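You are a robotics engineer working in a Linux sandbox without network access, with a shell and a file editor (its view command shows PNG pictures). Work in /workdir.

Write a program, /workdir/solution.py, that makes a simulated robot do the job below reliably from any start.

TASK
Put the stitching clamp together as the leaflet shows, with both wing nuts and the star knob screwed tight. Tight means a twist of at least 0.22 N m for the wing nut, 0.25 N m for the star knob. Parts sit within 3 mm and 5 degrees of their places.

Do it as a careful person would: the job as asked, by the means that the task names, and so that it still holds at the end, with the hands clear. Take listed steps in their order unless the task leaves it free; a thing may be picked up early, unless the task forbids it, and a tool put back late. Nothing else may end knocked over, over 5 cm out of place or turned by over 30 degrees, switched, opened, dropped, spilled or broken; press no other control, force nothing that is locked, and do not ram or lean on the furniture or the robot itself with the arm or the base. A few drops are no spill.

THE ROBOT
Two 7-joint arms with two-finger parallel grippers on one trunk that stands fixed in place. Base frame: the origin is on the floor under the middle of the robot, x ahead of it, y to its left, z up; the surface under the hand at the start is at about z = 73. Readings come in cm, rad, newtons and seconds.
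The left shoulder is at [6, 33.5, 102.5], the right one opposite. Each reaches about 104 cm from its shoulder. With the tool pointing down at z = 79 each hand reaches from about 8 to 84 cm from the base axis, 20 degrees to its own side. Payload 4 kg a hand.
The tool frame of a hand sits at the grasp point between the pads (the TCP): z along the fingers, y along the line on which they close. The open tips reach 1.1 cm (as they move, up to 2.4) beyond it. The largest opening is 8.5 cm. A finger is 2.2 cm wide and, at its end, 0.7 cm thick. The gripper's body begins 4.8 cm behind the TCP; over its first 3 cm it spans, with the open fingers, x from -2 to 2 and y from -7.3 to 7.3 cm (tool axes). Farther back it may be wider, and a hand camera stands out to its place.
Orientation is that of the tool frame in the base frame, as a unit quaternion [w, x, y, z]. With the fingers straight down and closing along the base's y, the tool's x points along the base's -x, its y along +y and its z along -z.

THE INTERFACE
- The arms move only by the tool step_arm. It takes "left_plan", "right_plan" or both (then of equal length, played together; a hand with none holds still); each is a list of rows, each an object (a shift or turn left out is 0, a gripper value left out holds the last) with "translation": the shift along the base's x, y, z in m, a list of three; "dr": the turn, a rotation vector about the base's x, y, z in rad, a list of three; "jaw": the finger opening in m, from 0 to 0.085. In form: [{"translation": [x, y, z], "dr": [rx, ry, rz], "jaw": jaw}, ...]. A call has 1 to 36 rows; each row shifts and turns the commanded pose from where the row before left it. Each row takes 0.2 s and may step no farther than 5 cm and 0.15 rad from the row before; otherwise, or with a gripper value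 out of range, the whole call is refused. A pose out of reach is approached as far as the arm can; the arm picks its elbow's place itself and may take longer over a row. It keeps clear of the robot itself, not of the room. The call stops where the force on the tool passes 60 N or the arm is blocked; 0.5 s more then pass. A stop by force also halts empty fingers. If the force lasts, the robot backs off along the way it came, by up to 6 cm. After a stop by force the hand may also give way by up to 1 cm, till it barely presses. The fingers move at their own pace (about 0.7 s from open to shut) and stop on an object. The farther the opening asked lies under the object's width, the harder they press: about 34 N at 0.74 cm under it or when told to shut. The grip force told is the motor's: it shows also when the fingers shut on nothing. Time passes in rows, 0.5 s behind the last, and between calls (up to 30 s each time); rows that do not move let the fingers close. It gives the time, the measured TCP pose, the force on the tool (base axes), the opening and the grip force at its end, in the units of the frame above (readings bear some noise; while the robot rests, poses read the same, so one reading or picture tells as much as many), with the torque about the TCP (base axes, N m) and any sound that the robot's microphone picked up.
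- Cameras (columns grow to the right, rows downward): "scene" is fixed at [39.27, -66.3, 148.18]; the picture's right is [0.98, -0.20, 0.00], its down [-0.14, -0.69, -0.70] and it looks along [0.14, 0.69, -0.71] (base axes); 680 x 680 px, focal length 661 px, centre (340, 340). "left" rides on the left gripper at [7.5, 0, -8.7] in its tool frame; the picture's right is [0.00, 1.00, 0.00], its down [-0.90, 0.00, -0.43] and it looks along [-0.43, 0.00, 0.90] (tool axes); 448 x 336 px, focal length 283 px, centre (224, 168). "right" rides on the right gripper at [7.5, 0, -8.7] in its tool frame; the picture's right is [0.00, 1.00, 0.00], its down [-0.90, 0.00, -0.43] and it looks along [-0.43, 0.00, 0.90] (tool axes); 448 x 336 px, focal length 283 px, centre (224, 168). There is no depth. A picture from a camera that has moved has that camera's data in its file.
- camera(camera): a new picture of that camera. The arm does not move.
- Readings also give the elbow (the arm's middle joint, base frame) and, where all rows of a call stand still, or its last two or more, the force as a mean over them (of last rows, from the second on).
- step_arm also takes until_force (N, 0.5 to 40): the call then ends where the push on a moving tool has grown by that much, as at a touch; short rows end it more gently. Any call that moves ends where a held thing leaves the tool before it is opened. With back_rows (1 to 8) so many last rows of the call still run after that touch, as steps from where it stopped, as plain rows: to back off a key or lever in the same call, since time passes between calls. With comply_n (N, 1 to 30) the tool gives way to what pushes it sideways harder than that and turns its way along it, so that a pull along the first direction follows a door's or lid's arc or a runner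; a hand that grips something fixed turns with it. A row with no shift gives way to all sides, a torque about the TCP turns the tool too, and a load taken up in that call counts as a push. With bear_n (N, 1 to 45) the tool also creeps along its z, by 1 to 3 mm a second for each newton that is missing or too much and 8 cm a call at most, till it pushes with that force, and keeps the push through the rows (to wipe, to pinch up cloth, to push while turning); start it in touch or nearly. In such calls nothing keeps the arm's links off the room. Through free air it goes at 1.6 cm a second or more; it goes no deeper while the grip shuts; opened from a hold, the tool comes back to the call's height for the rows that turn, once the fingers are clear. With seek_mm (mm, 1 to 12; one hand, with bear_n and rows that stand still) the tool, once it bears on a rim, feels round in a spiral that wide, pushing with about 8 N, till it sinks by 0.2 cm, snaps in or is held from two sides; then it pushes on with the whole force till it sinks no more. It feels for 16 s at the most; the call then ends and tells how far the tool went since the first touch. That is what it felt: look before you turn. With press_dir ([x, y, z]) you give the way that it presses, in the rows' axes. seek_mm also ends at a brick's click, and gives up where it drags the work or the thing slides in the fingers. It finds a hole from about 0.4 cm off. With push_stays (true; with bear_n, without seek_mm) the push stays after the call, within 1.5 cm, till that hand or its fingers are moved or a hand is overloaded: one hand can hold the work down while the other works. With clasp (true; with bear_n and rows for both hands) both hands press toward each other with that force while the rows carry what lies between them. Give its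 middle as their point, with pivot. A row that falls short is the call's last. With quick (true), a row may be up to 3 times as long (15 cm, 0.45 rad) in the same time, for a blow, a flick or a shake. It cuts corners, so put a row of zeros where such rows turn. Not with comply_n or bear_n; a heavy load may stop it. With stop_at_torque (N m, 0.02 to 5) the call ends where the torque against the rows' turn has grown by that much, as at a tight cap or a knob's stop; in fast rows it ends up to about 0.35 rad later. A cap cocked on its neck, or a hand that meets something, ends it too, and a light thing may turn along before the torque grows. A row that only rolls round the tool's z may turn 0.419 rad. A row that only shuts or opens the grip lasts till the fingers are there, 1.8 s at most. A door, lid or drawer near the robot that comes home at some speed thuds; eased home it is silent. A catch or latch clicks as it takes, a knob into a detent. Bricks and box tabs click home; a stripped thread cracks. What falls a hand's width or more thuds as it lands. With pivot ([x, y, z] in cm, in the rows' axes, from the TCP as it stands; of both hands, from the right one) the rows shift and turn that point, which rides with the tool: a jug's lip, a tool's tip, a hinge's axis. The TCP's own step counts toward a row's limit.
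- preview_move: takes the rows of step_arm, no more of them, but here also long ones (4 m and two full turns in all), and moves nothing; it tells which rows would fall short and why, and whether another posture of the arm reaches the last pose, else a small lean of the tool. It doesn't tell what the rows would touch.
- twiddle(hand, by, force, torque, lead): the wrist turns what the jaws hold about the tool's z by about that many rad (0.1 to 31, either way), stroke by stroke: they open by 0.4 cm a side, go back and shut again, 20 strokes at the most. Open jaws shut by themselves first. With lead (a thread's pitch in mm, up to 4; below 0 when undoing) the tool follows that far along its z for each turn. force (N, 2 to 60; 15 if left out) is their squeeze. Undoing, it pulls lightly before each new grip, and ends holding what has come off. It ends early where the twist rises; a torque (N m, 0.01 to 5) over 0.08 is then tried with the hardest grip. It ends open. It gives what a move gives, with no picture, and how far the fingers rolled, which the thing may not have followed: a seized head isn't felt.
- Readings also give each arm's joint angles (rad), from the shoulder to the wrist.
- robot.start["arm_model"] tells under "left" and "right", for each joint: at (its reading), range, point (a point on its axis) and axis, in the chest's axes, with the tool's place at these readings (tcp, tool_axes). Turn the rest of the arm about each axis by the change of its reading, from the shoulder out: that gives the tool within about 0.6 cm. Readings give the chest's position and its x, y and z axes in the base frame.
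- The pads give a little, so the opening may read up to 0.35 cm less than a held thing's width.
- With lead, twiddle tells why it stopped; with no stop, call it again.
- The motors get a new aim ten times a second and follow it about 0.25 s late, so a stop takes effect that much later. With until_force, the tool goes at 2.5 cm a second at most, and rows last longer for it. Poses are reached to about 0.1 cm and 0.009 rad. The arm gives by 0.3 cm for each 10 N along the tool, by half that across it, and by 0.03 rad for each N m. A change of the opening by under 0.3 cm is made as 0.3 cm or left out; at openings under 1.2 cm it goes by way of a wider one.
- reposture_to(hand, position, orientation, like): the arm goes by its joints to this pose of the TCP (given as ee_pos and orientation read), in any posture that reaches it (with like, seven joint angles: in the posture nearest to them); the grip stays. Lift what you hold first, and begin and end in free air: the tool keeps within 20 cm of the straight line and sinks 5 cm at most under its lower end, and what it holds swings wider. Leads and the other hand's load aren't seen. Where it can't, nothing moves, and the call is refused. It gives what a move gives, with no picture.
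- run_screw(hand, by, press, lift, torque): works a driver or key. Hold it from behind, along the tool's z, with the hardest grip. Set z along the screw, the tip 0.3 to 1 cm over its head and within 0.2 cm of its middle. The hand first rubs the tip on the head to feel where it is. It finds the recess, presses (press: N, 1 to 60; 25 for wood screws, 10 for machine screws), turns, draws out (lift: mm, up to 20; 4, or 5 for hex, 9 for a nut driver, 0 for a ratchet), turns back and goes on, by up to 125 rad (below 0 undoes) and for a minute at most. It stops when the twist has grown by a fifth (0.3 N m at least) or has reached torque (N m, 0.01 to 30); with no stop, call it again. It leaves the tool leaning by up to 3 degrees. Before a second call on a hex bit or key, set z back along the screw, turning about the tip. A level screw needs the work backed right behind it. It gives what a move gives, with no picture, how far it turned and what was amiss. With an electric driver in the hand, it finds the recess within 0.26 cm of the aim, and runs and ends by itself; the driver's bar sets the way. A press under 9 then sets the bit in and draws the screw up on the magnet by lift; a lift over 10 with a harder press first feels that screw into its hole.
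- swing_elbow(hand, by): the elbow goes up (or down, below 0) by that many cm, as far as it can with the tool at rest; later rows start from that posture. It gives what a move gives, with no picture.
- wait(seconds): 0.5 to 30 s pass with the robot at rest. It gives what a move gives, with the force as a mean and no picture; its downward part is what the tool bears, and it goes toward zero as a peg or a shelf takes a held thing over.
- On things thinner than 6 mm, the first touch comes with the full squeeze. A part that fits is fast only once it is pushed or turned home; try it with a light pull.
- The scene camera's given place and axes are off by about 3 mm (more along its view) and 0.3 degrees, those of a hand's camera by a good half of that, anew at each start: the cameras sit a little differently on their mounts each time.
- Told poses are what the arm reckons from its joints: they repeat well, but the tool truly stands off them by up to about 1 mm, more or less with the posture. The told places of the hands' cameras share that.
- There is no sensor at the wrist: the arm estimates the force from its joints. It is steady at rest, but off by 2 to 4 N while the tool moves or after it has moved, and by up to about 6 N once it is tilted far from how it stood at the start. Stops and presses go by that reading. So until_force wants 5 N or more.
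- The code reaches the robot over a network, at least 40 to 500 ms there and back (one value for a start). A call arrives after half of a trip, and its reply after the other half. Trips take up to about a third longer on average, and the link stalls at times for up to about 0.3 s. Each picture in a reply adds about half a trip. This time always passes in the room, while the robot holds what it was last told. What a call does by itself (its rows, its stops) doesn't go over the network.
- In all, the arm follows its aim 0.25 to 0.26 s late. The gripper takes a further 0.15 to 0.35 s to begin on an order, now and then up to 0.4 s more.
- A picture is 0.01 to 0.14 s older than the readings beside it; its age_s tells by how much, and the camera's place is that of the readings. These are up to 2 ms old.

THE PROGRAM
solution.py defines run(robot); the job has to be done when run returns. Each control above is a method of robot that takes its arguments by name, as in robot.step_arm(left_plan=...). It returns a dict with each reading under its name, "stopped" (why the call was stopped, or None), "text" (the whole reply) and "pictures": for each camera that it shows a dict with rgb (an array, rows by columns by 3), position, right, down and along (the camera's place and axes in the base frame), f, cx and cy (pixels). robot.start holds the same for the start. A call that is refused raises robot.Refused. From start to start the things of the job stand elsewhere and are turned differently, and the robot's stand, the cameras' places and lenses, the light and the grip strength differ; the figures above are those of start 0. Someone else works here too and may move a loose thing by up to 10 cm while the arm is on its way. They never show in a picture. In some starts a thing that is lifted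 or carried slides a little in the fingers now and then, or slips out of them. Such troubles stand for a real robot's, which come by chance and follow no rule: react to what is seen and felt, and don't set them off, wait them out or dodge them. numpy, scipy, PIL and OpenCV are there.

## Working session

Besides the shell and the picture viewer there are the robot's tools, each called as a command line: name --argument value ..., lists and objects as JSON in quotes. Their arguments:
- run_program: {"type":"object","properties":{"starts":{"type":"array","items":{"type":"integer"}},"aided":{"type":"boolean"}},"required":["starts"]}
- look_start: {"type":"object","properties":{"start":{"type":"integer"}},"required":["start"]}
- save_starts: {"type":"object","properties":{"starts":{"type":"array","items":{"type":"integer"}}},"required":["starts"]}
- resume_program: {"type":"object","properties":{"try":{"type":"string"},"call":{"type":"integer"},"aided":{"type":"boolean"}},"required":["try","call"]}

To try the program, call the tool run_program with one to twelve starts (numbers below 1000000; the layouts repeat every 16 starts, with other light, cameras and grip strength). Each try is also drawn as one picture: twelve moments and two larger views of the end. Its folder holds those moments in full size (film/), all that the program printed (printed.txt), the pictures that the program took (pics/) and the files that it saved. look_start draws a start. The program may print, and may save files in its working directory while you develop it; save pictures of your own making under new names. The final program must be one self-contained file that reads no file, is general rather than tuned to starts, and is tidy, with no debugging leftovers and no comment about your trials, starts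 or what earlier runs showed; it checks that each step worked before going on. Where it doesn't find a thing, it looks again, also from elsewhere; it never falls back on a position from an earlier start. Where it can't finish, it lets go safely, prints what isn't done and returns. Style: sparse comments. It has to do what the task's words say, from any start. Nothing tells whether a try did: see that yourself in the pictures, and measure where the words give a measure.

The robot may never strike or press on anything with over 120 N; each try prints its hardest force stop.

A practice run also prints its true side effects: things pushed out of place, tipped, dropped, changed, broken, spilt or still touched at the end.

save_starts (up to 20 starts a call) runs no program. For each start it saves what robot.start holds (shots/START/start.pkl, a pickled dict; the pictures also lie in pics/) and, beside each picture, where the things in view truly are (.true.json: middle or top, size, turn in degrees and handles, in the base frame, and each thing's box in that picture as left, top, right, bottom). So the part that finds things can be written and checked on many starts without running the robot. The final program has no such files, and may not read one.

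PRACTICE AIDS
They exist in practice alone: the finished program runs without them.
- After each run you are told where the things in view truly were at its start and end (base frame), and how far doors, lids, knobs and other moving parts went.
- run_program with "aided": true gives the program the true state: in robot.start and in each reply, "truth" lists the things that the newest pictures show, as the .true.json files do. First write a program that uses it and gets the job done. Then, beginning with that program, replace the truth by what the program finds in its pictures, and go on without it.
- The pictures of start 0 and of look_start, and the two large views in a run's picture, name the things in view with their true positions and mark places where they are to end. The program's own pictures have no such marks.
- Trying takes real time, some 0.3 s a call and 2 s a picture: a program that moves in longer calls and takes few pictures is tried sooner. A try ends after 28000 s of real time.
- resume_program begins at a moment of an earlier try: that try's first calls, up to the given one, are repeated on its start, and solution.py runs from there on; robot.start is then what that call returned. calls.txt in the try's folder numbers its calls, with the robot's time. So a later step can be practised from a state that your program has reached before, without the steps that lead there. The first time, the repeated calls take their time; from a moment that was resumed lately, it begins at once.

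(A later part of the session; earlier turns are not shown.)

```bash
cd /workdir; ls; ls dev dev/src runs; wc -l dev/src/*.py dev/*.py; cat dev/build.sh
```

```text
dev
mont.py
pics
runs
sheet.py
shots
solution.py
start0
v
dev:
base0.py
build.sh
e2.py
e3.py
e4.py
e5.py
e6.py
e7.py
e8.py
e9.py
lib.py
mount_left.pkl
mount_right.pkl
off1.py
off2.py
off3.py
off4.py
off5.py
off6.py
off7.py
off8.py
off_fit.py
src
t1.py
t2.py
t3.py
t4.py
t5.py
t6.py
t7.py
util.py

dev/src:
a_geom.py
b_shape.py
c_parts.py
d_vision.py
dev_log.py
e_hand.py
f_find.py

runs:
002_start2
003_start2
004_start2
005_start2
006_start2
006_start4
007_start2
007_start4
007_start7
008_start4
009_start16
009_start17
009_start18
009_start19
009_start20
009_start21
009_start22
009_start23
009_start24
009_start25
009_start26
009_start27
010_start28
010_start29
010_start30
010_start31
011_start4
012_start4
013_start4
   63 dev/src/a_geom.py
  118 dev/src/b_shape.py
  110 dev/src/c_parts.py
  145 dev/src/d_vision.py
   29 dev/src/dev_log.py
  106 dev/src/e_hand.py
  193 dev/src/f_find.py
   36 dev/base0.py
   38 dev/e2.py
   39 dev/e3.py
   74 dev/e4.py
   80 dev/e5.py
   98 dev/e6.py
  100 dev/e7.py
   34 dev/e8.py
   37 dev/e9.py
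   46 dev/lib.py
   72 dev/off1.py
   42 dev/off2.py
   44 dev/off3.py
   26 dev/off4.py
    4 dev/off5.py
   23 dev/off6.py
   14 dev/off7.py
   22 dev/off8.py
   53 dev/off_fit.py
    8 dev/t1.py
   20 dev/t2.py
   23 dev/t3.py
   17 dev/t4.py
   33 dev/t5.py
   14 dev/t6.py
   51 dev/t7.py
   29 dev/util.py
 1841 total
#!/bin/bash
cd /workdir/dev; cat src/[a-z]_*.py src/dev_log.py "$@" > ../solution.py
```

```bash
cd /workdir/dev; cat src/a_geom.py src/b_shape.py src/c_parts.py
```

```text
"""Assembles the stitching clamp. Lengths are in cm, angles in rad, poses are 4 x 4 matrices."""
import itertools
import math

import cv2
import numpy as np
from scipy.spatial import ConvexHull
from scipy.spatial.transform import Rotation

X, Y, Z = np.eye(3)
DOWN = np.diag([-1.0, 1.0, -1.0])


# ---------------------------------------------------------------- poses

def turn(vector):
    return cv2.Rodrigues(np.asarray(vector, float))[0]


def turn_of(R):
    return Rotation.from_matrix(R).as_rotvec()


def pose(p=(0, 0, 0), R=np.eye(3)):
    T = np.eye(4)
    T[:3, :3], T[:3, 3] = R, p
    return T


def flat_pose(x, y, z, yaw):
    return pose((x, y, z), turn(Z * yaw))


def inverse(T):
    return pose(-T[:3, :3].T @ T[:3, 3], T[:3, :3].T)


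def carry(T, points):
    return np.asarray(points, float) @ T[:3, :3].T + T[:3, 3]


def shifted(T, by):
    return pose(T[:3, 3] + by, T[:3, :3])


def yaw_of(T):
    return math.atan2(T[1, 0], T[0, 0])


def tilt_of(T):
    return math.acos(np.clip(T[2, 2], -1, 1))


def wrapped(angle, period=2 * math.pi):
    return (angle + period / 2) % period - period / 2


def unit(v):
    return v / (np.linalg.norm(v, axis=-1, keepdims=True) + 1e-12)


def norm(v):
    return float(np.linalg.norm(v))


# ---------------------------------------------------------------- shapes

def circle(r, n=24, x=0.0, y=0.0):
    a = np.arange(n) * 2 * math.pi / n
    return np.stack([x + r * np.cos(a), y + r * np.sin(a)], 1)


def rounded(length, width, r):
    a = np.linspace(0, math.pi / 2, 5)
    corner = np.stack([length / 2 - r + r * np.cos(a), width / 2 - r + r * np.sin(a)], 1)
    return np.vstack([corner, corner[::-1] * [-1, 1], -corner, corner[::-1] * [1, -1]])


def at_height(outline, z):
    return np.column_stack([outline, np.full(len(outline), z)])


def box_corners(x0, x1, y0, y1, z0, z1):
    return np.array(list(itertools.product((x0, x1), (y0, y1), (z0, z1))), float)


def half_spaces(points):
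    return np.unique(ConvexHull(points).equations.round(5), axis=0)


def moved_solids(solids, T):
    out = []
    for planes in solids:
        normals = planes[:, :3] @ T[:3, :3].T
        out.append(np.column_stack([normals, planes[:, 3] - normals @ T[:3, 3]]))
    return out


def hidden_by(solids, points, eye, shrink=0.04):
    """Which points have a convex solid between them and the eye."""
    hidden = np.zeros(len(points), bool)
    for planes in solids:
        here = points @ planes[:, :3].T + planes[:, 3] + shrink
        there = planes[:, :3] @ eye + planes[:, 3] + shrink
        t = here / (here - there + 1e-12)
        enter = np.where(here > 0, np.where(there < 0, t, 2), 0).max(1)
        leave = np.where((here <= 0) & (there > 0), t, 1).min(1)
        hidden |= enter < leave
    return hidden


class Shape:
    """Samples along a part's edges, each with its tangent and the normals of its two faces."""

    def __init__(self, step):
        self.step, self.rows, self.solids, self.corners = step, [], [], []

    def edge(self, a, b, n1, n2, weight=1.0, crease=None):
        length = norm(b - a)
        n = max(1, round(length / self.step))
        sharp = n1 @ n2 < 0.7 if crease is None else crease
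        for t in (np.arange(n) + 0.5) / n:
            self.rows.append([*(a + t * (b - a)), *unit(b - a), *n1, *n2, sharp, weight * length / n / self.step])

    def loft(self, low, high, rims=(1.0, 1.0), sides=1.0, solid=True):
        axis = unit(high.mean(0) - low.mean(0))
        low2, high2 = np.roll(low, -1, 0), np.roll(high, -1, 0)
        if np.cross(low - low.mean(0), low2 - low.mean(0)).sum(0) @ axis < 0:
            return self.loft(low[::-1], high[::-1], rims, sides, solid)
        normals = unit(np.cross(low2 - low, high - low))
        for i, n in enumerate(normals):
            for a, b, other, weight in ((low[i], high[i], normals[i - 1], sides), (low[i], low2[i], -axis, rims[0]),
                                        (high[i], high2[i], axis, rims[1])):
                if weight:
                    self.edge(a, b, n, other, weight)
        self.corners.append(np.vstack([low, high]))
        if solid:
            self.solids.append(half_spaces(self.corners[-1]))
        return self

    def prism(self, outline, z0, z1, **how):
        return self.loft(at_height(outline, z0), at_height(outline, z1), **how)

    def slab(self, profile, thickness, **how):
        faces = [np.insert(np.array(profile, float), 1, y, axis=1) for y in (-thickness / 2, thickness / 2)]
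        return self.loft(*faces, **how)

    def ring(self, outline, z, facing=1, weight=1.0):
        points = at_height(outline, z)
        for a, b in zip(points, np.roll(points, -1, 0)):
            self.edge(a, b, Z * facing, Z * facing, weight, crease=True)
        return self

    def blocks(self, *corner_sets):
        self.solids += [half_spaces(np.array(c, float)) for c in corner_sets]
        return self

    def add(self, other, T, weight=1.0):
        rows = np.array(other.rows, float)
        rows[:, :12] = (rows[:, :12].reshape(-1, 3) @ T[:3, :3].T).reshape(-1, 12)
        rows[:, :3] += T[:3, 3]
        rows[:, 13] *= weight
        self.rows += rows.tolist()
        self.solids += moved_solids(other.solids, T)
        self.corners += [carry(T, c) for c in other.corners]
        return self

    def done(self):
        rows = np.array(self.rows, float)
        self.points, self.tangents, self.n1, self.n2 = (rows[:, i:i + 3] for i in (0, 3, 6, 9))
        self.sharp, self.weights = rows[:, 12] > 0, rows[:, 13]
        corners = np.vstack(self.corners)
        self.hull = corners[ConvexHull(corners).vertices]
        self.middle = (corners.min(0) + corners.max(0)) / 2
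        return self

    def visible(self, eye):
        ray = eye - self.points
        front1, front2 = (ray * self.n1).sum(1) > 0, (ray * self.n2).sum(1) > 0
        index = np.flatnonzero(np.where(self.sharp, front1 | front2, front1 != front2))
        return index[~hidden_by(self.solids, self.points[index], eye)]


# ---------------------------------------------------------------- the parts, each with z up from the face it rests on

BOLTS = (-10.75, -4.25, 4.75)
BOLT_TOP = 8.17
PINS_X, PINS_TOP = 15.0, 3.35
TABLE, BOARD_THICKNESS = 73.0, 1.5


def across(profile, half_width):
    return [(x, y, z) for x, z in profile for y in (-half_width, half_width)]


def bolted_jaw():
    s = Shape(0.4)
    tip = [(10.25, 1.76), (12.25, 0), (17.25, 2.0), (17.25, 2.98), (12.75, 2.98)]
    s.slab([(-17.25, 0), *tip[1:], tip[0], (-17.25, 1.76)], 5.0, solid=False)
    s.blocks(box_corners(-17.25, 12.25, -2.5, 2.5, 0, 1.76), across(tip, 2.5))
    s.step = 0.15
    for x in BOLTS:
        s.prism(circle(0.395, 24, x), 5.7, BOLT_TOP - 0.12, rims=(0, 0))
        s.ring(circle(0.31, 12, x), BOLT_TOP)
    for y in (-1.3, 1.3):
        s.ring(circle(0.22, 12, PINS_X, y), PINS_TOP)
    return s.done()


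def drilled_jaw():
    s = Shape(0.4)
    tip = [(8.5, 0), (11.1, -1.22), (15.5, -1.22), (15.5, -0.2), (10.5, 1.78)]
    s.slab([(-15.5, 0), *tip, (-15.5, 1.78)], 5.0, solid=False)
    s.blocks(box_corners(-15.5, 10.5, -2.5, 2.5, 0, 1.78), across(tip, 2.5), box_corners(11.1, 15.4, -2.5, 2.5, -1.62, -1.22))
    s.step = 0.1
    for x in BOLTS:
        s.ring(circle(0.44, 16, x - 1.75), 1.78)
    return s.done()


def plate(length, width, thickness, corner, hole, hole_x):
    s = Shape(0.25).prism(rounded(length, width, corner), 0, thickness, rims=(0.5, 1))
    s.step = 0.1
    for x in (-hole_x, hole_x):
        s.ring(circle(hole, 16, x), thickness).ring(circle(hole, 16, x), 0, -1)
    return s.done()


def washer():
    s = Shape(0.15).prism(circle(1.195, 36), 0, 0.2, rims=(0.3, 1))
    return s.ring(circle(0.445, 16), 0.2).ring(circle(0.445, 16), 0, -1).done()


def wing_nut():
    s = Shape(0.12).prism(circle(0.77), 0, 1.0, rims=(0.3, 1), sides=0.4)
    s.ring(circle(0.43, 16), 1.0).ring(circle(0.43, 16), 0, -1)
    wing = np.array([(0.7, 0.27), (1.83, 0.97), (1.88, 1.4), (1.86, 1.78), (1.62, 2.0), (1.08, 2.0), (0.68, 1.0)])
    for side in (-1, 1):
        s.slab(wing * [side, 1], 0.31, rims=(0.7, 0.7), sides=0.7)
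    return s.done()


def star_knob():
    a = np.arange(60) * math.pi / 30
    s = Shape(0.15).prism(circle(1, 60) * (1.9 + 0.3 * np.cos(6 * a))[:, None], 1.35, 2.38, solid=False)
    lobes = np.array([(2.2, 0), (2.0, 0.42), (1.35, 0.75), (-1.35, 0.75), (-2.0, 0.42)])
    lobes = np.vstack([at_height(np.vstack([lobes, -lobes]), z) for z in (1.35, 2.38)])
    s.blocks(*(lobes @ turn(Z * k * math.pi / 3) for k in range(3)))
    return s.prism(circle(0.8), 0, 1.35, rims=(0.5, 0), sides=0.5).done()


def spring():
    return Shape(0.12).prism(circle(0.67), 0.1, 3.25, rims=(0.4, 0.4)).done()


SHAPES = {"bolted jaw": bolted_jaw(), "drilled jaw": drilled_jaw(), "jaw pad": plate(5, 4.3, 0.4, 0.48, 0.3, 1.3),
          "spacer": plate(12.5, 5, 3, 0.35, 0.45, 3.25), "shim": plate(12.5, 5, 0.4, 0.38, 0.45, 3.25),
          "spring": spring(), "washer": washer(), "wing nut": wing_nut(), "star knob": star_knob()}


# ---------------------------------------------------------------- the gripper, in its tool frame

MOUNT = pose((7.5, 0, -8.7), turn(Y * -0.4445) @ turn(Z * math.pi / 2))


def open_fingers():
    s = Shape(0.15)
    lines = [((-1.1, 4.27, -2.4), (-1.1, 4.27, 0.8), -Y), ((-0.8, 4.27, 1.13), (0.8, 4.27, 1.13), -Y),
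             ((1.14, 4.37, 0.69), (1.14, 4.78, 0.69), X), ((1.14, 4.88, 0.55), (1.14, 4.88, -2.55), X),
             ((1.14, 4.5, -2.67), (1.14, 4.83, -2.67), X)]
    for (a, b, normal), mirror in itertools.product(lines, (np.ones(3), np.array([1, -1, 1]))):
        s.edge(a * mirror, b * mirror, normal * mirror, normal * mirror, crease=True)
    s.corners = [box_corners(-1.1, 1.1, -4.9, 4.9, -2.7, 1.1)]
    return s.done()


OPEN_FINGERS = open_fingers()


def finger_reach(opening):
    return float(np.interp(opening, (0, 1, 2.4, 4, 5, 6, 7, 8.5), (2.45, 2.44, 2.38, 2.23, 2.08, 1.88, 1.63, 1.09)))


def gripper_boxes(opening):
    """Rows of x0, x1, y0, y1, z0, z1: the two pads first, then the rest of the fingers, the body and the cameras."""
    tip, half = finger_reach(opening), opening / 2
    finger = [(-1.1, 1.1, half, half + 0.72, tip - 3.8, tip), (-1.0, 1.0, half, half + 1.3, tip - 4.4, tip - 0.6),
              (-1.6, 1.6, half, half + 3.3, tip - 6.5, tip - 4.2), (-2.0, 2.0, half, 6.4 + 0.13 * opening, -9.6, tip - 6.2)]
    boxes = [b for x0, x1, y0, y1, z0, z1 in finger for b in ((x0, x1, y0, y1, z0, z1), (x0, x1, -y1, -y0, z0, z1))]
    return np.array(boxes + [(-2, 2, -4.2, 4.2, -10, -4.8), (-4, 4, -4, 4, -34, -9.8), (-5.7, -3, -2.5, 2.5, -12.5, -8.1),
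                             (6.5, 10.1, -1.8, 1.8, -12.5, -8.1), (3, 8.2, -5, 5, -19, -12.5)])
```

```bash
cd /workdir/dev; cat src/d_vision.py src/e_hand.py
```

```text
# ---------------------------------------------------------------- fitting shapes to pictures

def told_camera(picture):
    axes = np.stack([picture["right"], picture["down"], picture["along"]], 1)
    return pose(picture["position"], Rotation.from_matrix(axes).as_matrix())


class View:
    """A picture with its camera's pose and the solids that block part of it."""

    def __init__(self, picture, camera, covers=()):
        self.rgb, self.f = np.ascontiguousarray(picture["rgb"][..., :3]), picture["f"]
        self.centre = np.array([picture["cx"], picture["cy"]]) - 0.5
        self.size = np.array(self.rgb.shape[1::-1])
        self.camera, self.covers, self.fingers = camera, covers, [half_spaces(c) for c in covers]
        smooth = 20 * np.sqrt(cv2.GaussianBlur(self.rgb.astype(np.float32), (0, 0), 0.7) + 20)
        self.gx, self.gy = cv2.Scharr(smooth, -1, 1, 0) / 32, cv2.Scharr(smooth, -1, 0, 1) / 32
        self.grain = float(np.median(np.linalg.norm(self.gx[::3, ::3], axis=2)))
        self.tint, self.maps = tint_of(self.rgb), None

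    def project(self, points):
        q = (np.asarray(points, float) - self.camera[:3, 3]) @ self.camera[:3, :3]
        return q[..., :2] / np.maximum(q[..., 2:], 1e-3) * self.f + self.centre

    def rays(self, pixels):
        q = (np.asarray(pixels, float) - self.centre) / self.f
        return unit(np.concatenate([q, np.ones_like(q[..., :1])], -1) @ self.camera[:3, :3].T)

    def holds(self, pixels, margin=4):
        return ((pixels > margin) & (pixels < self.size - 1 - margin)).all(-1)

    def shows(self, point):
        return self.holds(self.project(point), 8) and not hidden_by(self.fingers, np.array([point]), self.camera[:3, 3])[0]

    def uncovered(self, covers=()):
        """1 where neither the fingers nor any of the given convex bodies show."""
        mask = np.ones(self.rgb.shape[:2], np.float32)
        for corners in [*self.covers, *covers]:
            outline = cv2.convexHull(np.clip(self.project(corners), -2e4, 2e4).astype(np.int32))
            cv2.fillConvexPoly(mask, outline, 0)
        return cv2.erode(mask, np.ones((5, 5)), borderValue=0)

    def clarity(self, strength):
        return np.clip((strength - 2 * self.grain) / (4 + 3 * self.grain), 0, 1)

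    def edges_along(self, direction):
        """How clearly each pixel lies on an edge that runs in the given direction of the picture."""
        c, s = (float(v) for v in unit(direction[:2]))
        over, along = (np.sqrt(((self.gx * a + self.gy * b) ** 2).sum(2)) for a, b in ((-s, c), (c, s)))
        return self.clarity(over - 0.8 * along)

    def busy(self):
        """How much edge there is round each pixel in all directions at once."""
        xx, yy, xy = ((a * b).sum(2) for a, b in ((self.gx, self.gx), (self.gy, self.gy), (self.gx, self.gy)))
        weight = self.clarity(np.sqrt(xx + yy)) / (xx + yy + 1e-6)
        sigma = 0.8 * self.f / max(self.camera[2, 3] - BOARD_TOP, 10)
        xx, yy, xy = (cv2.GaussianBlur(a * weight, (0, 0), sigma) for a in (xx, yy, xy))
        return xx + yy - np.sqrt((xx - yy) ** 2 + 4 * xy ** 2)

    def merits(self, shape, R, places, blockers):
        """For many places close together: by how much the shape's outline there lies on edges more than by chance."""
        if self.maps is None:
            maps = [cv2.GaussianBlur(self.edges_along(turn(Z * k * math.pi / 8)[:, 1]), (0, 0), 1.0) for k in range(8)]
            self.maps = np.array([m - 0.5 * cv2.GaussianBlur(m, (0, 0), 6) - 0.1 for m in maps])
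        mean, middle = places.mean(0), R @ shape.middle
        _, pixels, normals, weights = self.outline(shape, pose(mean, R), blockers)
        bins = np.rint(np.arctan2(normals[:, 1], normals[:, 0]) * 8 / math.pi).astype(int) % 8
        shifts = np.rint(self.project(places + middle) - self.project(mean + middle)).astype(int)
        pixels, (width, height) = np.rint(pixels).astype(int), self.size
        index = (bins * height + pixels[:, 1]) * width + pixels[:, 0] + (shifts[:, 1] * width + shifts[:, 0])[:, None]
        return self.maps.take(index, mode="clip") @ weights

    def nearest_edges(self, pixels, normals, reach):
        """For each pixel: how far along its normal the likeliest edge lies, and how strong that is."""
        steps = np.arange(-reach - 0.5, reach + 0.6, 0.5)
        sideways, slope = normals[:, ::-1] * [1, -1], 0
        for k in (-1, 0, 1):
            at = (pixels[:, None] + steps[:, None] * normals[:, None] + k * sideways[:, None]).astype(np.float32)
            gx, gy = (cv2.remap(g, at, None, cv2.INTER_CUBIC) for g in (self.gx, self.gy))
            slope = slope + gx * normals[:, None, :1] + gy * normals[:, None, 1:]
        strength = np.linalg.norm(slope, axis=2) / 3
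        inner = strength[:, 1:-1]
        peak = (inner >= strength[:, :-2]) & (inner > strength[:, 2:])
        merit = peak * np.sqrt(inner) * np.exp(-0.5 * (steps[1:-1] / reach) ** 2)
        i, j = np.arange(len(pixels)), merit.argmax(1) + 1
        a, b, c = strength[i, j - 1], strength[i, j], strength[i, j + 1]
        return steps[j] + 0.25 * np.clip((a - c) / (a - 2 * b + c - 1e-9), -1, 1), b * (merit.max(1) > 0)

    def outline(self, shape, T, blockers=()):
        """The shape's edge samples that this view shows: places, pixels, pixel normals and weights."""
        eye = self.camera[:3, 3]
        index = shape.visible(carry(inverse(T), eye))
        points = carry(T, shape.points[index])
        pixels = self.project(points)
        along = self.project(points + 0.01 * shape.tangents[index] @ T[:3, :3].T) - pixels
        seen = self.holds(pixels) & ~hidden_by([*self.fingers, *blockers], points, eye)
        foreshortening = np.linalg.norm(along, axis=1) * np.linalg.norm(points - eye, axis=1) / (0.01 * self.f)
        weights = shape.weights[index] * np.minimum(foreshortening, 1)
        return points[seen], pixels[seen], unit(along[seen])[:, ::-1] * [1, -1], weights[seen]

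    def match(self, shape, T, reach, blockers=()):
        """Outline points, the pixels that a cm's shift moves each, their offsets to edges, weights and clarity."""
        points, pixels, normals, weights = self.outline(shape, T, blockers)
        if not len(points):
            return np.zeros((0, 3)), np.zeros((0, 3)), np.zeros(0), np.zeros(0), np.zeros(0)
        offsets, strength = self.nearest_edges(pixels, normals, reach)
        depth = (points - self.camera[:3, 3]) @ self.camera[:3, 2]
        gain = np.column_stack([normals * self.f, -(normals * (pixels - self.centre)).sum(1)]) / depth[:, None]
        return points, gain @ self.camera[:3, :3].T, offsets, weights, self.clarity(strength)


def robust_step(J, offsets, weights, so_far, reach):
    """A Gauss-Newton step in units of the prior's spread."""
    step = np.zeros(J.shape[1])
    for _ in range(5):
        w = weights / (1 + ((offsets - J @ step) / (0.3 * reach)) ** 2) / (0.5 * reach) ** 2
        step = np.linalg.solve((J.T * w) @ J + np.eye(len(step)), (J.T * w) @ offsets - so_far)
    return step


def nudged(T, about, change):
    R = turn(change[3:])
    return pose(about + R @ (T[:3, 3] - about) + change[:3], R @ T[:3, :3])


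def agreement(shape, T, views, blockers=()):
    """The share of the visible outline that lies on an edge, and how much of the outline is visible."""
    _, _, offsets, weights, clarity = map(np.concatenate, zip(*(v.match(shape, T, 1.5, blockers) for v in views)))
    return float((weights * clarity * np.exp(-0.5 * (offsets / 0.9) ** 2)).sum() / (weights.sum() + 3)), float(weights.sum())


def fit(shape, T, views, spread, reaches=(6, 4, 2.5, 1.5), blockers=(), axes=np.eye(3)):
    """Moves the shape onto the pictures' edges. spread: how far it may shift and turn along the given axes."""
    scale = np.kron(np.eye(2), axes) * spread
    so_far = np.zeros(6)
    for reach in reaches:
        points, gain, offsets, weights, clarity = map(np.concatenate, zip(*(v.match(shape, T, reach, blockers) for v in views)))
        middle = carry(T, shape.middle)
        J = np.hstack([gain, np.cross(points - middle, gain)]) @ scale
        step = robust_step(J, offsets, weights * clarity, so_far, reach)
        so_far += step
        T = nudged(T, middle, scale @ step)
    return T, agreement(shape, T, views, blockers)[0]


# ---------------------------------------------------------------- the hands

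class Hand:
    def __init__(self, robot, name):
        self.robot, self.name, self.side = robot, name, 1 if name == "left" else -1
        self.read(robot.start)
        self.aim = self.tool
        picture = robot.start["pictures"][name]
        self.camera_offset = told_camera(picture)[:3, 3] - (self.tool @ MOUNT)[:3, 3]
        self.calibrate(picture)
        self.shoulder = np.array(robot.start["arm_model"][name]["point"][1]) + robot.start["chest position"]

    def read(self, reply):
        w, x, y, z = reply[self.name + "_orientation"]
        self.tool = pose(reply[self.name + "_ee_pos"], Rotation.from_quat([x, y, z, w]).as_matrix())
        self.opening, self.squeeze = reply[self.name + "_width"], reply[self.name + "_finger_force"]
        self.force, self.torque = np.array(reply[self.name + "_force"]), np.array(reply[self.name + "_wrist_torque"])
        self.joints = np.array(reply[self.name + "_joint angles"])
        self.stopped = reply["stopped"]
        self.reply = reply  #DEV

    def calibrate(self, picture):
        """Finds how the camera sits on its mount from where it shows the open fingers."""
        T, _ = fit(OPEN_FINGERS, np.eye(4), [View(picture, MOUNT)], [0.15, 0.15, 0.2] + [0.003] * 3, (12, 9, 6, 4, 2.5, 1.5))
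        self.mount = inverse(T) @ MOUNT

    def look(self):
        self.last_look = self.robot.camera(camera=self.name)  #DEV
        picture = self.last_look["pictures"][self.name]
        tool = shifted(told_camera(picture), -self.camera_offset) @ inverse(MOUNT)
        boxes = gripper_boxes(self.opening)[:9] + [-0.1, 0.1, -0.05, 0.05, 0, 0.05]
        view = View(picture, tool @ self.mount, [carry(tool, box_corners(*b)) for b in boxes])
        view.tool = tool
        keep(view, self)  #DEV
        return view

    def heading(self, T):
        """The tool's lean and its yaw, the latter counted within the range that the wrist can roll through."""
        lean = np.cross(-Z, T[:3, 2])
        lean = unit(lean) * math.atan2(norm(lean), -T[2, 2])
        out = T[:3, 3] - self.shoulder
        middle = math.atan2(out[1], out[0]) + self.side * 2.75
        return lean, middle + wrapped(yaw_of(turn(-lean) @ T[:3, :3] @ DOWN) - middle), middle

    def rows_to(self, goal, pace=4.5, start=None):
        """Rows along a straight line; a long roll is made first, by itself."""
        start = self.aim if start is None else start
        (lean0, yaw0, _), (lean1, yaw1, _) = self.heading(start), self.heading(goal)
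        shift, rows = goal[:3, 3] - start[:3, 3], []
        n = max(1, math.ceil(norm(shift) / pace), math.ceil(norm(lean1 - lean0) / 0.12))
        spare = math.sqrt(max(0.14 ** 2 - (norm(lean1 - lean0) / n) ** 2, 0)) * n * 0.8
        if abs(yaw1 - yaw0) > spare:
            roll = yaw1 - yaw0 - math.copysign(spare, yaw1 - yaw0)
            count = math.ceil(abs(roll) / 0.41)
            rows += [(np.zeros(3), -start[:3, 2] * roll / count)] * count
            yaw0 += roll
        steps = [turn(lean0 + (lean1 - lean0) * t) @ turn(Z * (yaw0 + (yaw1 - yaw0) * t)) for t in np.linspace(0, 1, n + 1)]
        return rows + [(shift / n, turn_of(b @ a.T)) for a, b in zip(steps, steps[1:])]

    def play(self, rows, **options):
        """Plays rows of (shift, turn[, opening]). True if all of them ran through."""
        for first in range(0, len(rows), 36):
            plan = []
            for shift, spin, *opening in rows[first:first + 36]:
                plan.append({"translation": [float(v) / 100 for v in shift], "dr": [float(v) for v in spin]})
                if opening:
                    plan[-1]["jaw"] = float(np.clip(opening[0], 0, 8.5)) / 100
                self.aim = pose(self.aim[:3, 3] + shift, turn(spin) @ self.aim[:3, :3])
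            self.read(self.robot.step_arm(**{self.name + "_plan": plan}, **options))
            log_move(self, plan, options)  #DEV
            astray = norm(self.aim[:3, 3] - self.tool[:3, 3]) > 0.35 or norm(turn_of(self.aim[:3, :3] @ self.tool[:3, :3].T)) > 0.03
            if self.stopped or astray:
                self.aim = self.tool
                return False
        return True

    def move(self, *goals, pace=4.5, opening=None, rest=0, **options):
        rows, start = [], self.aim
        for goal in goals:
            rows += self.rows_to(goal, pace, start)
            start = goal
        if opening is not None:
            rows[0] = (*rows[0], opening)
        return self.play(rows + [STILL] * rest, **options)

    def home_in(self, goal, point=(0, 0, 0)):
        """Goes to the goal and takes out what the joints' friction leaves over at the given point of the tool."""
        arrived = self.move(goal, rest=1)
        for _ in range(2):
            miss = carry(goal, point) - carry(self.tool, point)
            if not arrived or (norm(miss[:2]) < 0.06 and norm(turn_of(goal[:3, :3] @ self.tool[:3, :3].T)[2]) < 0.004):
                break
            better = goal @ inverse(self.tool) @ self.aim
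            arrived = self.move(shifted(better, Z * 0.6), better, rest=1)
        return arrived

    def shift(self, by, **how):
        return self.move(shifted(self.aim, by), **how)

    def grip(self, opening, rest=1):
        return self.play([(*STILL, opening)] + [STILL] * rest)


STILL = (np.zeros(3), np.zeros(3))
```

```bash
cd /workdir/dev; cat src/f_find.py src/dev_log.py lib.py
```

```text
# ---------------------------------------------------------------- finding things

CELL = 0.25
BOARD_TOP = TABLE + BOARD_THICKNESS
BOARD = Shape(1.0).prism(rounded(69.8, 29.7, 0.1), -BOARD_THICKNESS, 0, rims=(0, 1), sides=0).done()
FIXTURES = [box_corners(-11.3, -9.7, -10, -4, 0, 2.37), box_corners(4.2, 5.8, -10, -4, 0, 2.37),
            box_corners(22.6, 23.4, 9.1, 9.9, 0, 1.2)]
SUPPORT = {"drilled jaw": 0.75, "shim": 0.8, "jaw pad": 0.8, "washer": 0.8}
LEAFLET = (42.0, 26.5, 0.5)
# log red/green, log green/blue and log brightness against the board's green; then length, width and height of the top face
LOOKS = {"bolted jaw": ((0.46, 0.13, 0.36), 34.5, 5, 1.9), "drilled jaw": ((0.44, 0.1, 0.5), 31, 5, 4.0),
         "spacer": ((0.62, 0.05, -0.7), 12.5, 5, 2.6), "shim": ((0.76, 0.32, 0.0), 12.5, 5, 1.0),
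         "jaw pad": ((0.66, 0.05, -0.2), 5, 4.3, 1.0)}
SPIN = {"washer": 0, "spring": 0, "wing nut": math.pi, "star knob": math.pi / 3}


def tint_of(rgb):
    light = np.log(cv2.GaussianBlur(rgb.astype(np.float32), (0, 0), 1.0) + 1)
    return np.dstack([light[..., 0] - light[..., 1], light[..., 1] - light[..., 2], light[..., 1]])


def greenness(tint):
    return ((tint[..., 0] < -0.13) & (tint[..., 1] > -0.04) & (tint[..., 2] > 2.7)).astype(np.float32)


def plan_of(views, images, frame, xs, ys, z, covers=()):
    """The mean of the views' images on a level plane, and in how many views each cell shows."""
    gx, gy = np.meshgrid(xs, ys)
    points = carry(frame, np.dstack([gx, gy, np.full_like(gx, z)]))
    total, count = np.zeros(gx.shape), np.zeros(gx.shape)
    for view, image in zip(views, images):
        pixels = view.project(points).astype(np.float32)
        seen = cv2.remap(view.uncovered(covers), pixels, None, cv2.INTER_NEAREST)
        total += seen * cv2.remap(image, pixels, None, cv2.INTER_LINEAR)
        count += seen
    return (total / np.maximum(count, 1)).astype(np.float32), count


def turned_plans(plan, xs, ys, yaws):
    """For each yaw: the plan resampled with its columns along that yaw, and the map from its cells to x, y."""
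    n = int(math.hypot(len(xs), len(ys)))
    for yaw in yaws:
        R = turn(Z * yaw)[:2, :2]
        M = np.column_stack([R, np.array([len(xs), len(ys)]) / 2 - R @ [n / 2, n / 2]])
        place = M * CELL + [[0, 0, xs[0]], [0, 0, ys[0]]]
        yield yaw, cv2.warpAffine(plan, M, (n, n), flags=cv2.INTER_LINEAR | cv2.WARP_INVERSE_MAP), place


def box_mean(plan, length, width):
    return cv2.blur(plan, (int(length / CELL) | 1, int(width / CELL) | 1))


def oblongs(plan, xs, ys, length, width, yaws, count):
    """The best places for a filled oblong with nothing round it: (score, x, y, yaw) each."""
    share, found = length * width / ((length + 2) * (width + 2)), []
    for yaw, image, place in turned_plans(plan, xs, ys, yaws):
        inside = box_mean(image, length, width)
        score = inside - 0.7 * (box_mean(image, length + 2, width + 2) - share * inside) / (1 - share)
        for _ in range(count):
            _, best, _, at = cv2.minMaxLoc(score)
            found.append((best, *(place @ [*at, 1]), yaw))
            cv2.circle(score, at, int(length / 2 / CELL) if count == 1 else int(4 / CELL), 0, -1)
    kept = []
    for one in sorted(found, reverse=True):
        if one[0] > 0.15 and all(math.dist(one[1:3], other[1:3]) > 4 for other in kept):
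            kept.append(one)
    return kept[:count]


def find_board(views):
    xs, ys = np.arange(10, 90, CELL), np.arange(-70, 70, CELL)
    plan, _ = plan_of(views, [greenness(v.tint) for v in views], np.eye(4), xs, ys, BOARD_TOP)
    for _, x, y, yaw in oblongs(plan, xs, ys, 70, 30, np.radians(np.arange(-130, -49, 1.5)), 1):
        return fit(BOARD, flat_pose(x, y, BOARD_TOP, yaw), views, [1, 1, 0, 0, 0, 0.03], (8, 5, 3, 2, 1.5))
    return None, 0


def find_leaflet(views, board, covers):
    """The middle of the leaflet's foot, with x along it: the nearest long straight edge behind the board."""
    xs, ys = np.arange(-55, 55, CELL), np.arange(15.5, 40, CELL)
    images = [v.edges_along(v.camera[:3, :3].T @ board[:3, 0]) for v in views]
    plan, _ = plan_of(views, images, board, xs, ys, -BOARD_THICKNESS, covers)
    found = []
    for yaw, image, place in turned_plans(plan, xs, ys, np.radians(np.arange(-20, 20.1, 0.5))):
        score = box_mean(image, LEAFLET[0], CELL)
        for row in np.flatnonzero(score.max(1) > 0.2):
            found.append((score[row].max(), *(place @ [score[row].argmax(), row, 1]), yaw))
    if not found:
        return None
    best = max(found)[0]
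    nearest = min(one[2] for one in found if one[0] > 0.75 * best)
    _, x, y, yaw = max(one for one in found if one[2] < nearest + 0.6)
    return board @ flat_pose(x, y, -BOARD_THICKNESS, yaw)


def leaflet_corners(foot):
    width, height, lean = LEAFLET
    side = [(-0.3, 0), (height * lean - 0.3, height), (19.5, 0)]
    return carry(foot, [(x, y, z) for x in (-width / 2 - 1, width / 2 + 1) for y, z in side])


def spots(views, board, covers):
    """Places where the pictures show something small: (strength, x, y) in the base frame, the strongest first."""
    xs, ys = np.arange(-55, 55, CELL), np.arange(-20, 32, CELL)
    plans = [plan_of(views, [v.busy() for v in views], board, xs, ys, z, covers) for z in (0.7, 0.7 - BOARD_THICKNESS)]
    plan = np.max([p * n / (n + 0.3) for p, n in plans], 0).astype(np.float32)
    found = []
    while len(found) < 30:
        _, best, _, at = cv2.minMaxLoc(plan)
        if best < 0.03:
            break
        cv2.circle(plan, at, int(1.9 / CELL), 0, -1)
        found.append((best, *carry(board, [xs[at[0]], ys[at[1]], 0])[:2]))
    return found


def turns_for(kind, heading, upright):
    if kind in LOOKS:
        yaws = [heading + a + b for a in (0, math.pi)[:1 + kind.endswith(" jaw")] for b in (-0.06, 0, 0.06)]
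        if kind == "jaw pad":
            yaws = np.arange(0, math.pi, 0.13)
        pitches, rolls = ((0,), (0,)) if upright else ((-0.26, -0.13, 0, 0.13, 0.26), (-0.4, -0.2, 0, 0.2, 0.4))
        if kind == "spacer" and not upright:
            rolls += (math.pi / 2,)
        return [turn(Z * y) @ turn(Y * p) @ turn(X * r) for y in yaws for p in pitches for r in rolls]
    if upright:
        return [turn(Z * a) for a in np.arange(0, SPIN[kind] + 1e-3, 0.2)]
    leans = [turn(tilt * np.array([math.cos(a), math.sin(a), 0]))
             for tilt in np.radians(np.arange(18, 181 if SPIN[kind] else 91, 18))
             for a in np.linspace(0, 2 * math.pi, 1 + int(19 * math.sin(tilt)), endpoint=False)]
    return [lean @ turn(Z * a) for lean in leans for a in np.arange(0, SPIN[kind] + 1e-3, 0.35)]


def recognise(kind, views, xy, board, heading=0.0, upright=True, span=1.2, blockers=()):
    """The pose near xy, resting on the board or the table, in which the part fits the pictures best; with its score."""
    shape, top = SHAPES[kind], board[2, 3]
    at = np.abs(carry(inverse(board), [*xy, top])[:2]) - (35, 15)
    radius = norm(np.ptp(shape.hull, axis=0)) / 2
    levels = [top] * bool(at.max() < span) + [TABLE] * bool(at.max() > (-span if upright else -radius))
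    if kind in SUPPORT and upright and at.max() < 0:
        levels.append(top + SUPPORT[kind])
    steps = np.linspace(-span, span, 15)
    offsets = np.array(list(itertools.product(steps, steps, levels)))
    offsets += [*xy, 0]
    views = sorted((v for v in views if v.shows([*xy, top])), key=lambda v: norm(v.camera[:3, 3] - [*xy, top]))[:4]
    if not views:
        return None, 0.0, 0.0
    guesses = []
    for R in turns_for(kind, heading, upright):
        places = offsets - [*(R @ shape.middle)[:2], (shape.hull @ R[2]).min()]
        merit = sum(v.merits(shape, R, places, blockers) for v in views)
        guesses.append((merit.max(), pose(places[merit.argmax()], R)))
    guesses.sort(key=lambda g: -g[0])
    lean = 0.003 if upright else 0.15
    results = []
    for _, T in guesses[:2 if upright else 10]:
        T, _ = fit(shape, T, views, [0.3, 0.3, 0.08 if upright else 0.2, lean, lean, 0.15], (4, 2.5, 2, 1.5), blockers)
        share, length = agreement(shape, T, views, blockers)
        results.append((T, share, (share - 0.3) * length * shape.step / len(views)))
    return max(results, key=lambda r: r[2])


def bodies(kind, T):
    return [carry(T, corners) for corners in SHAPES[kind].corners]


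def find_large(kind, views, board, covers):
    """Looks for a part by its colour, then fits its shape: its pose, share of outline on edges and evidence."""
    colour, length, width, height = LOOKS[kind]
    images = []
    for view in views:
        green = greenness(view.tint) > 0
        reference = np.median(view.tint[green], 0) if green.sum() > 2000 else (-0.28, 0.1, 4.55)
        images.append(np.exp(-0.5 * (((view.tint - reference - colour) / (0.1, 0.1, 0.45)) ** 2).sum(2)).astype(np.float32))
    xs, ys = np.arange(-55, 55, CELL), np.arange(-19, 34, CELL)
    plan, _ = plan_of(views, images, board, xs, ys, height, covers)
    step = 1.5 if length > 20 else 5
    places = [board @ flat_pose(*one[1:3], 0, one[3])
              for one in oblongs(plan, xs, ys, length, width, np.radians(np.arange(0, 180, step)), 3)]
    return identify(kind, views, places, board, span=2.0)


def identify(kind, views, places, board, span=1.2, blockers=()):
    """The best fit at any of the places: upright or, if that isn't convincing, leaning or lying."""
    def best(upright):
        fits = [recognise(kind, views, T[:2, 3], board, yaw_of(T), upright, span, blockers) for T in places]
        return max(fits, key=lambda r: r[2], default=(None, 0.0, 0.0))

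    standing = best(True)
    other = best(False) if standing[1] < 0.68 else standing
    return other if other[1] > standing[1] + 0.05 else standing


import pickle, time
np.set_printoptions(precision=3, suppress=True, linewidth=220)
LOG = open("log.txt", "w")
KEPT = []
T0 = time.time()
def log(*a):
    print(*a, file=LOG, flush=True)
def P(T):
    return f"[{T[0,3]:.2f} {T[1,3]:.2f} {T[2,3]:.2f} y{math.degrees(yaw_of(T)):.1f} t{math.degrees(tilt_of(T)):.1f}]"
def log_move(h, plan, options):
    r = h.reply
    extra = {k: v for k, v in r.items() if not k.startswith(("left", "right", "chest", "stopped")) and k not in ("text", "pictures", "truth", "clock", "stopped")}
    log(f"    {r['clock']:.1f} {h.name[0]} n{len(plan)} {h.tool[:3,3].round(2)} e{(h.tool[:3,3]-h.aim[:3,3]).round(2)} q7 {h.joints[6]:.2f} w{h.opening} {h.squeeze} F{h.force.round(1)} Tz{h.torque[2]}", options or "", (h.stopped or "")[:75], extra or "")
def keep(view, h=None):
    d = dict(rgb=view.rgb, f=view.f, hand=h.name if h else None, camera=view.camera, tool=getattr(view, "tool", None), opening=h.opening if h else None, fingers=view.fingers)
    view.number = len(KEPT); KEPT.append(0)
    with open("views.pkl", "ab") as f:
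        pickle.dump(d, f)
    log(f"    view {view.number}")
TRUE={'bolted clamp jaw':'bolted jaw','drilled clamp jaw':'drilled jaw','jaw pad':'jaw pad','spacer block':'spacer','leather shim':'shim','clamp spring':'spring','clamp washer':'washer','wing nut':'wing nut','star knob':'star knob'}
def truth(things):
    out={}
    for t in things:
        if t['name'] in TRUE:
            k=TRUE[t['name']]; z=t['foot_top_z'][0]+(1.65 if k=='drilled jaw' else 0)
            out.setdefault(k,[]).append(flat_pose(*t['centre'][:2],z,math.radians(t['yaw'])))
    return out
"""offline helpers"""
import glob,pickle,sys,types
for _f in sorted(glob.glob('/workdir/dev/src/[a-z]_*.py')): exec(compile(open(_f).read(),_f,'exec'))
sys.path.insert(0,'/workdir/dev')
from util import grid
np.set_printoptions(precision=3,suppress=True,linewidth=200)
def log(*a): print(*a)
def keep(*v): pass
def P(T):
    return f"[{T[0,3]:.2f} {T[1,3]:.2f} {T[2,3]:.2f} y{math.degrees(yaw_of(T)):.1f} t{math.degrees(tilt_of(T)):.1f}]"
def load_raw(run):
    out=[]
    with open(glob.glob(f'/workdir/runs/{run}*/views.pkl')[0],'rb') as f:
        while True:
            try: out.append(pickle.load(f))
            except EOFError: break
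    return out
def as_view(d):
    H,W=d['rgb'].shape[:2]
    v=View(dict(rgb=d['rgb'],f=d['f'],cx=W/2,cy=H/2),d['camera'],[carry(d['tool'],box_corners(*b)) for b in gripper_boxes(d['opening'])[:9]+[-0.1,0.1,-0.05,0.05,0,0.05]]); v.tool=d['tool']; v.opening=d['opening']; v.hand=d['hand']
    return v
def overlay(v,items,scale=3,box=None,gamma=0.75,blockers=()):
    im=cv2.resize((255*(v.rgb/255.)**gamma).astype('u1'),None,fx=scale,fy=scale,interpolation=cv2.INTER_CUBIC)
    allp=[]
    for k,(sh,T) in enumerate(items):
        sh=SHAPES[sh] if isinstance(sh,str) else sh
        uv=(v.outline(sh,T,blockers)[1]+.5)*scale-.5
        for u in uv:
            cv2.circle(im,(int(u[0]+.5),int(u[1]+.5)),0 if scale<3 else 1,[(255,0,0),(255,0,255),(0,255,255),(255,255,0)][k%4],-1)
        allp.append(uv)
    if box:
        c=allp[0].mean(0) if len(allp[0]) else np.array(im.shape[1::-1])/2
        x=int(np.clip(c[0]-box/2,0,im.shape[1]-box)); y=int(np.clip(c[1]-box/2,0,im.shape[0]-box)); im=im[y:y+box,x:x+box]
    return im
TRUE={'bolted clamp jaw':'bolted jaw','drilled clamp jaw':'drilled jaw','jaw pad':'jaw pad','spacer block':'spacer','leather shim':'shim','clamp spring':'spring','clamp washer':'washer','wing nut':'wing nut','star knob':'star knob','stitching clamp work board':'board','stitching clamp leaflet':'leaflet'}
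def survey_set(n):
    folder=glob.glob(f'/workdir/runs/0[01][09]_start{n}')[0]
    meta=pickle.load(open(folder+'/meta.pkl','rb'))
    V=[as_view(d) for d in load_raw(folder.split('/')[-1]+'/../'+folder.split('/')[-1][:-0 or None])] if False else []
    with open(folder+'/views.pkl','rb') as f:
        while True:
            try: V.append(as_view(pickle.load(f)))
            except EOFError: break
    things={}
    for t in meta['things']: things.setdefault(TRUE[t['name']],[]).append(t)
    return V,meta['tags'],things,meta
```

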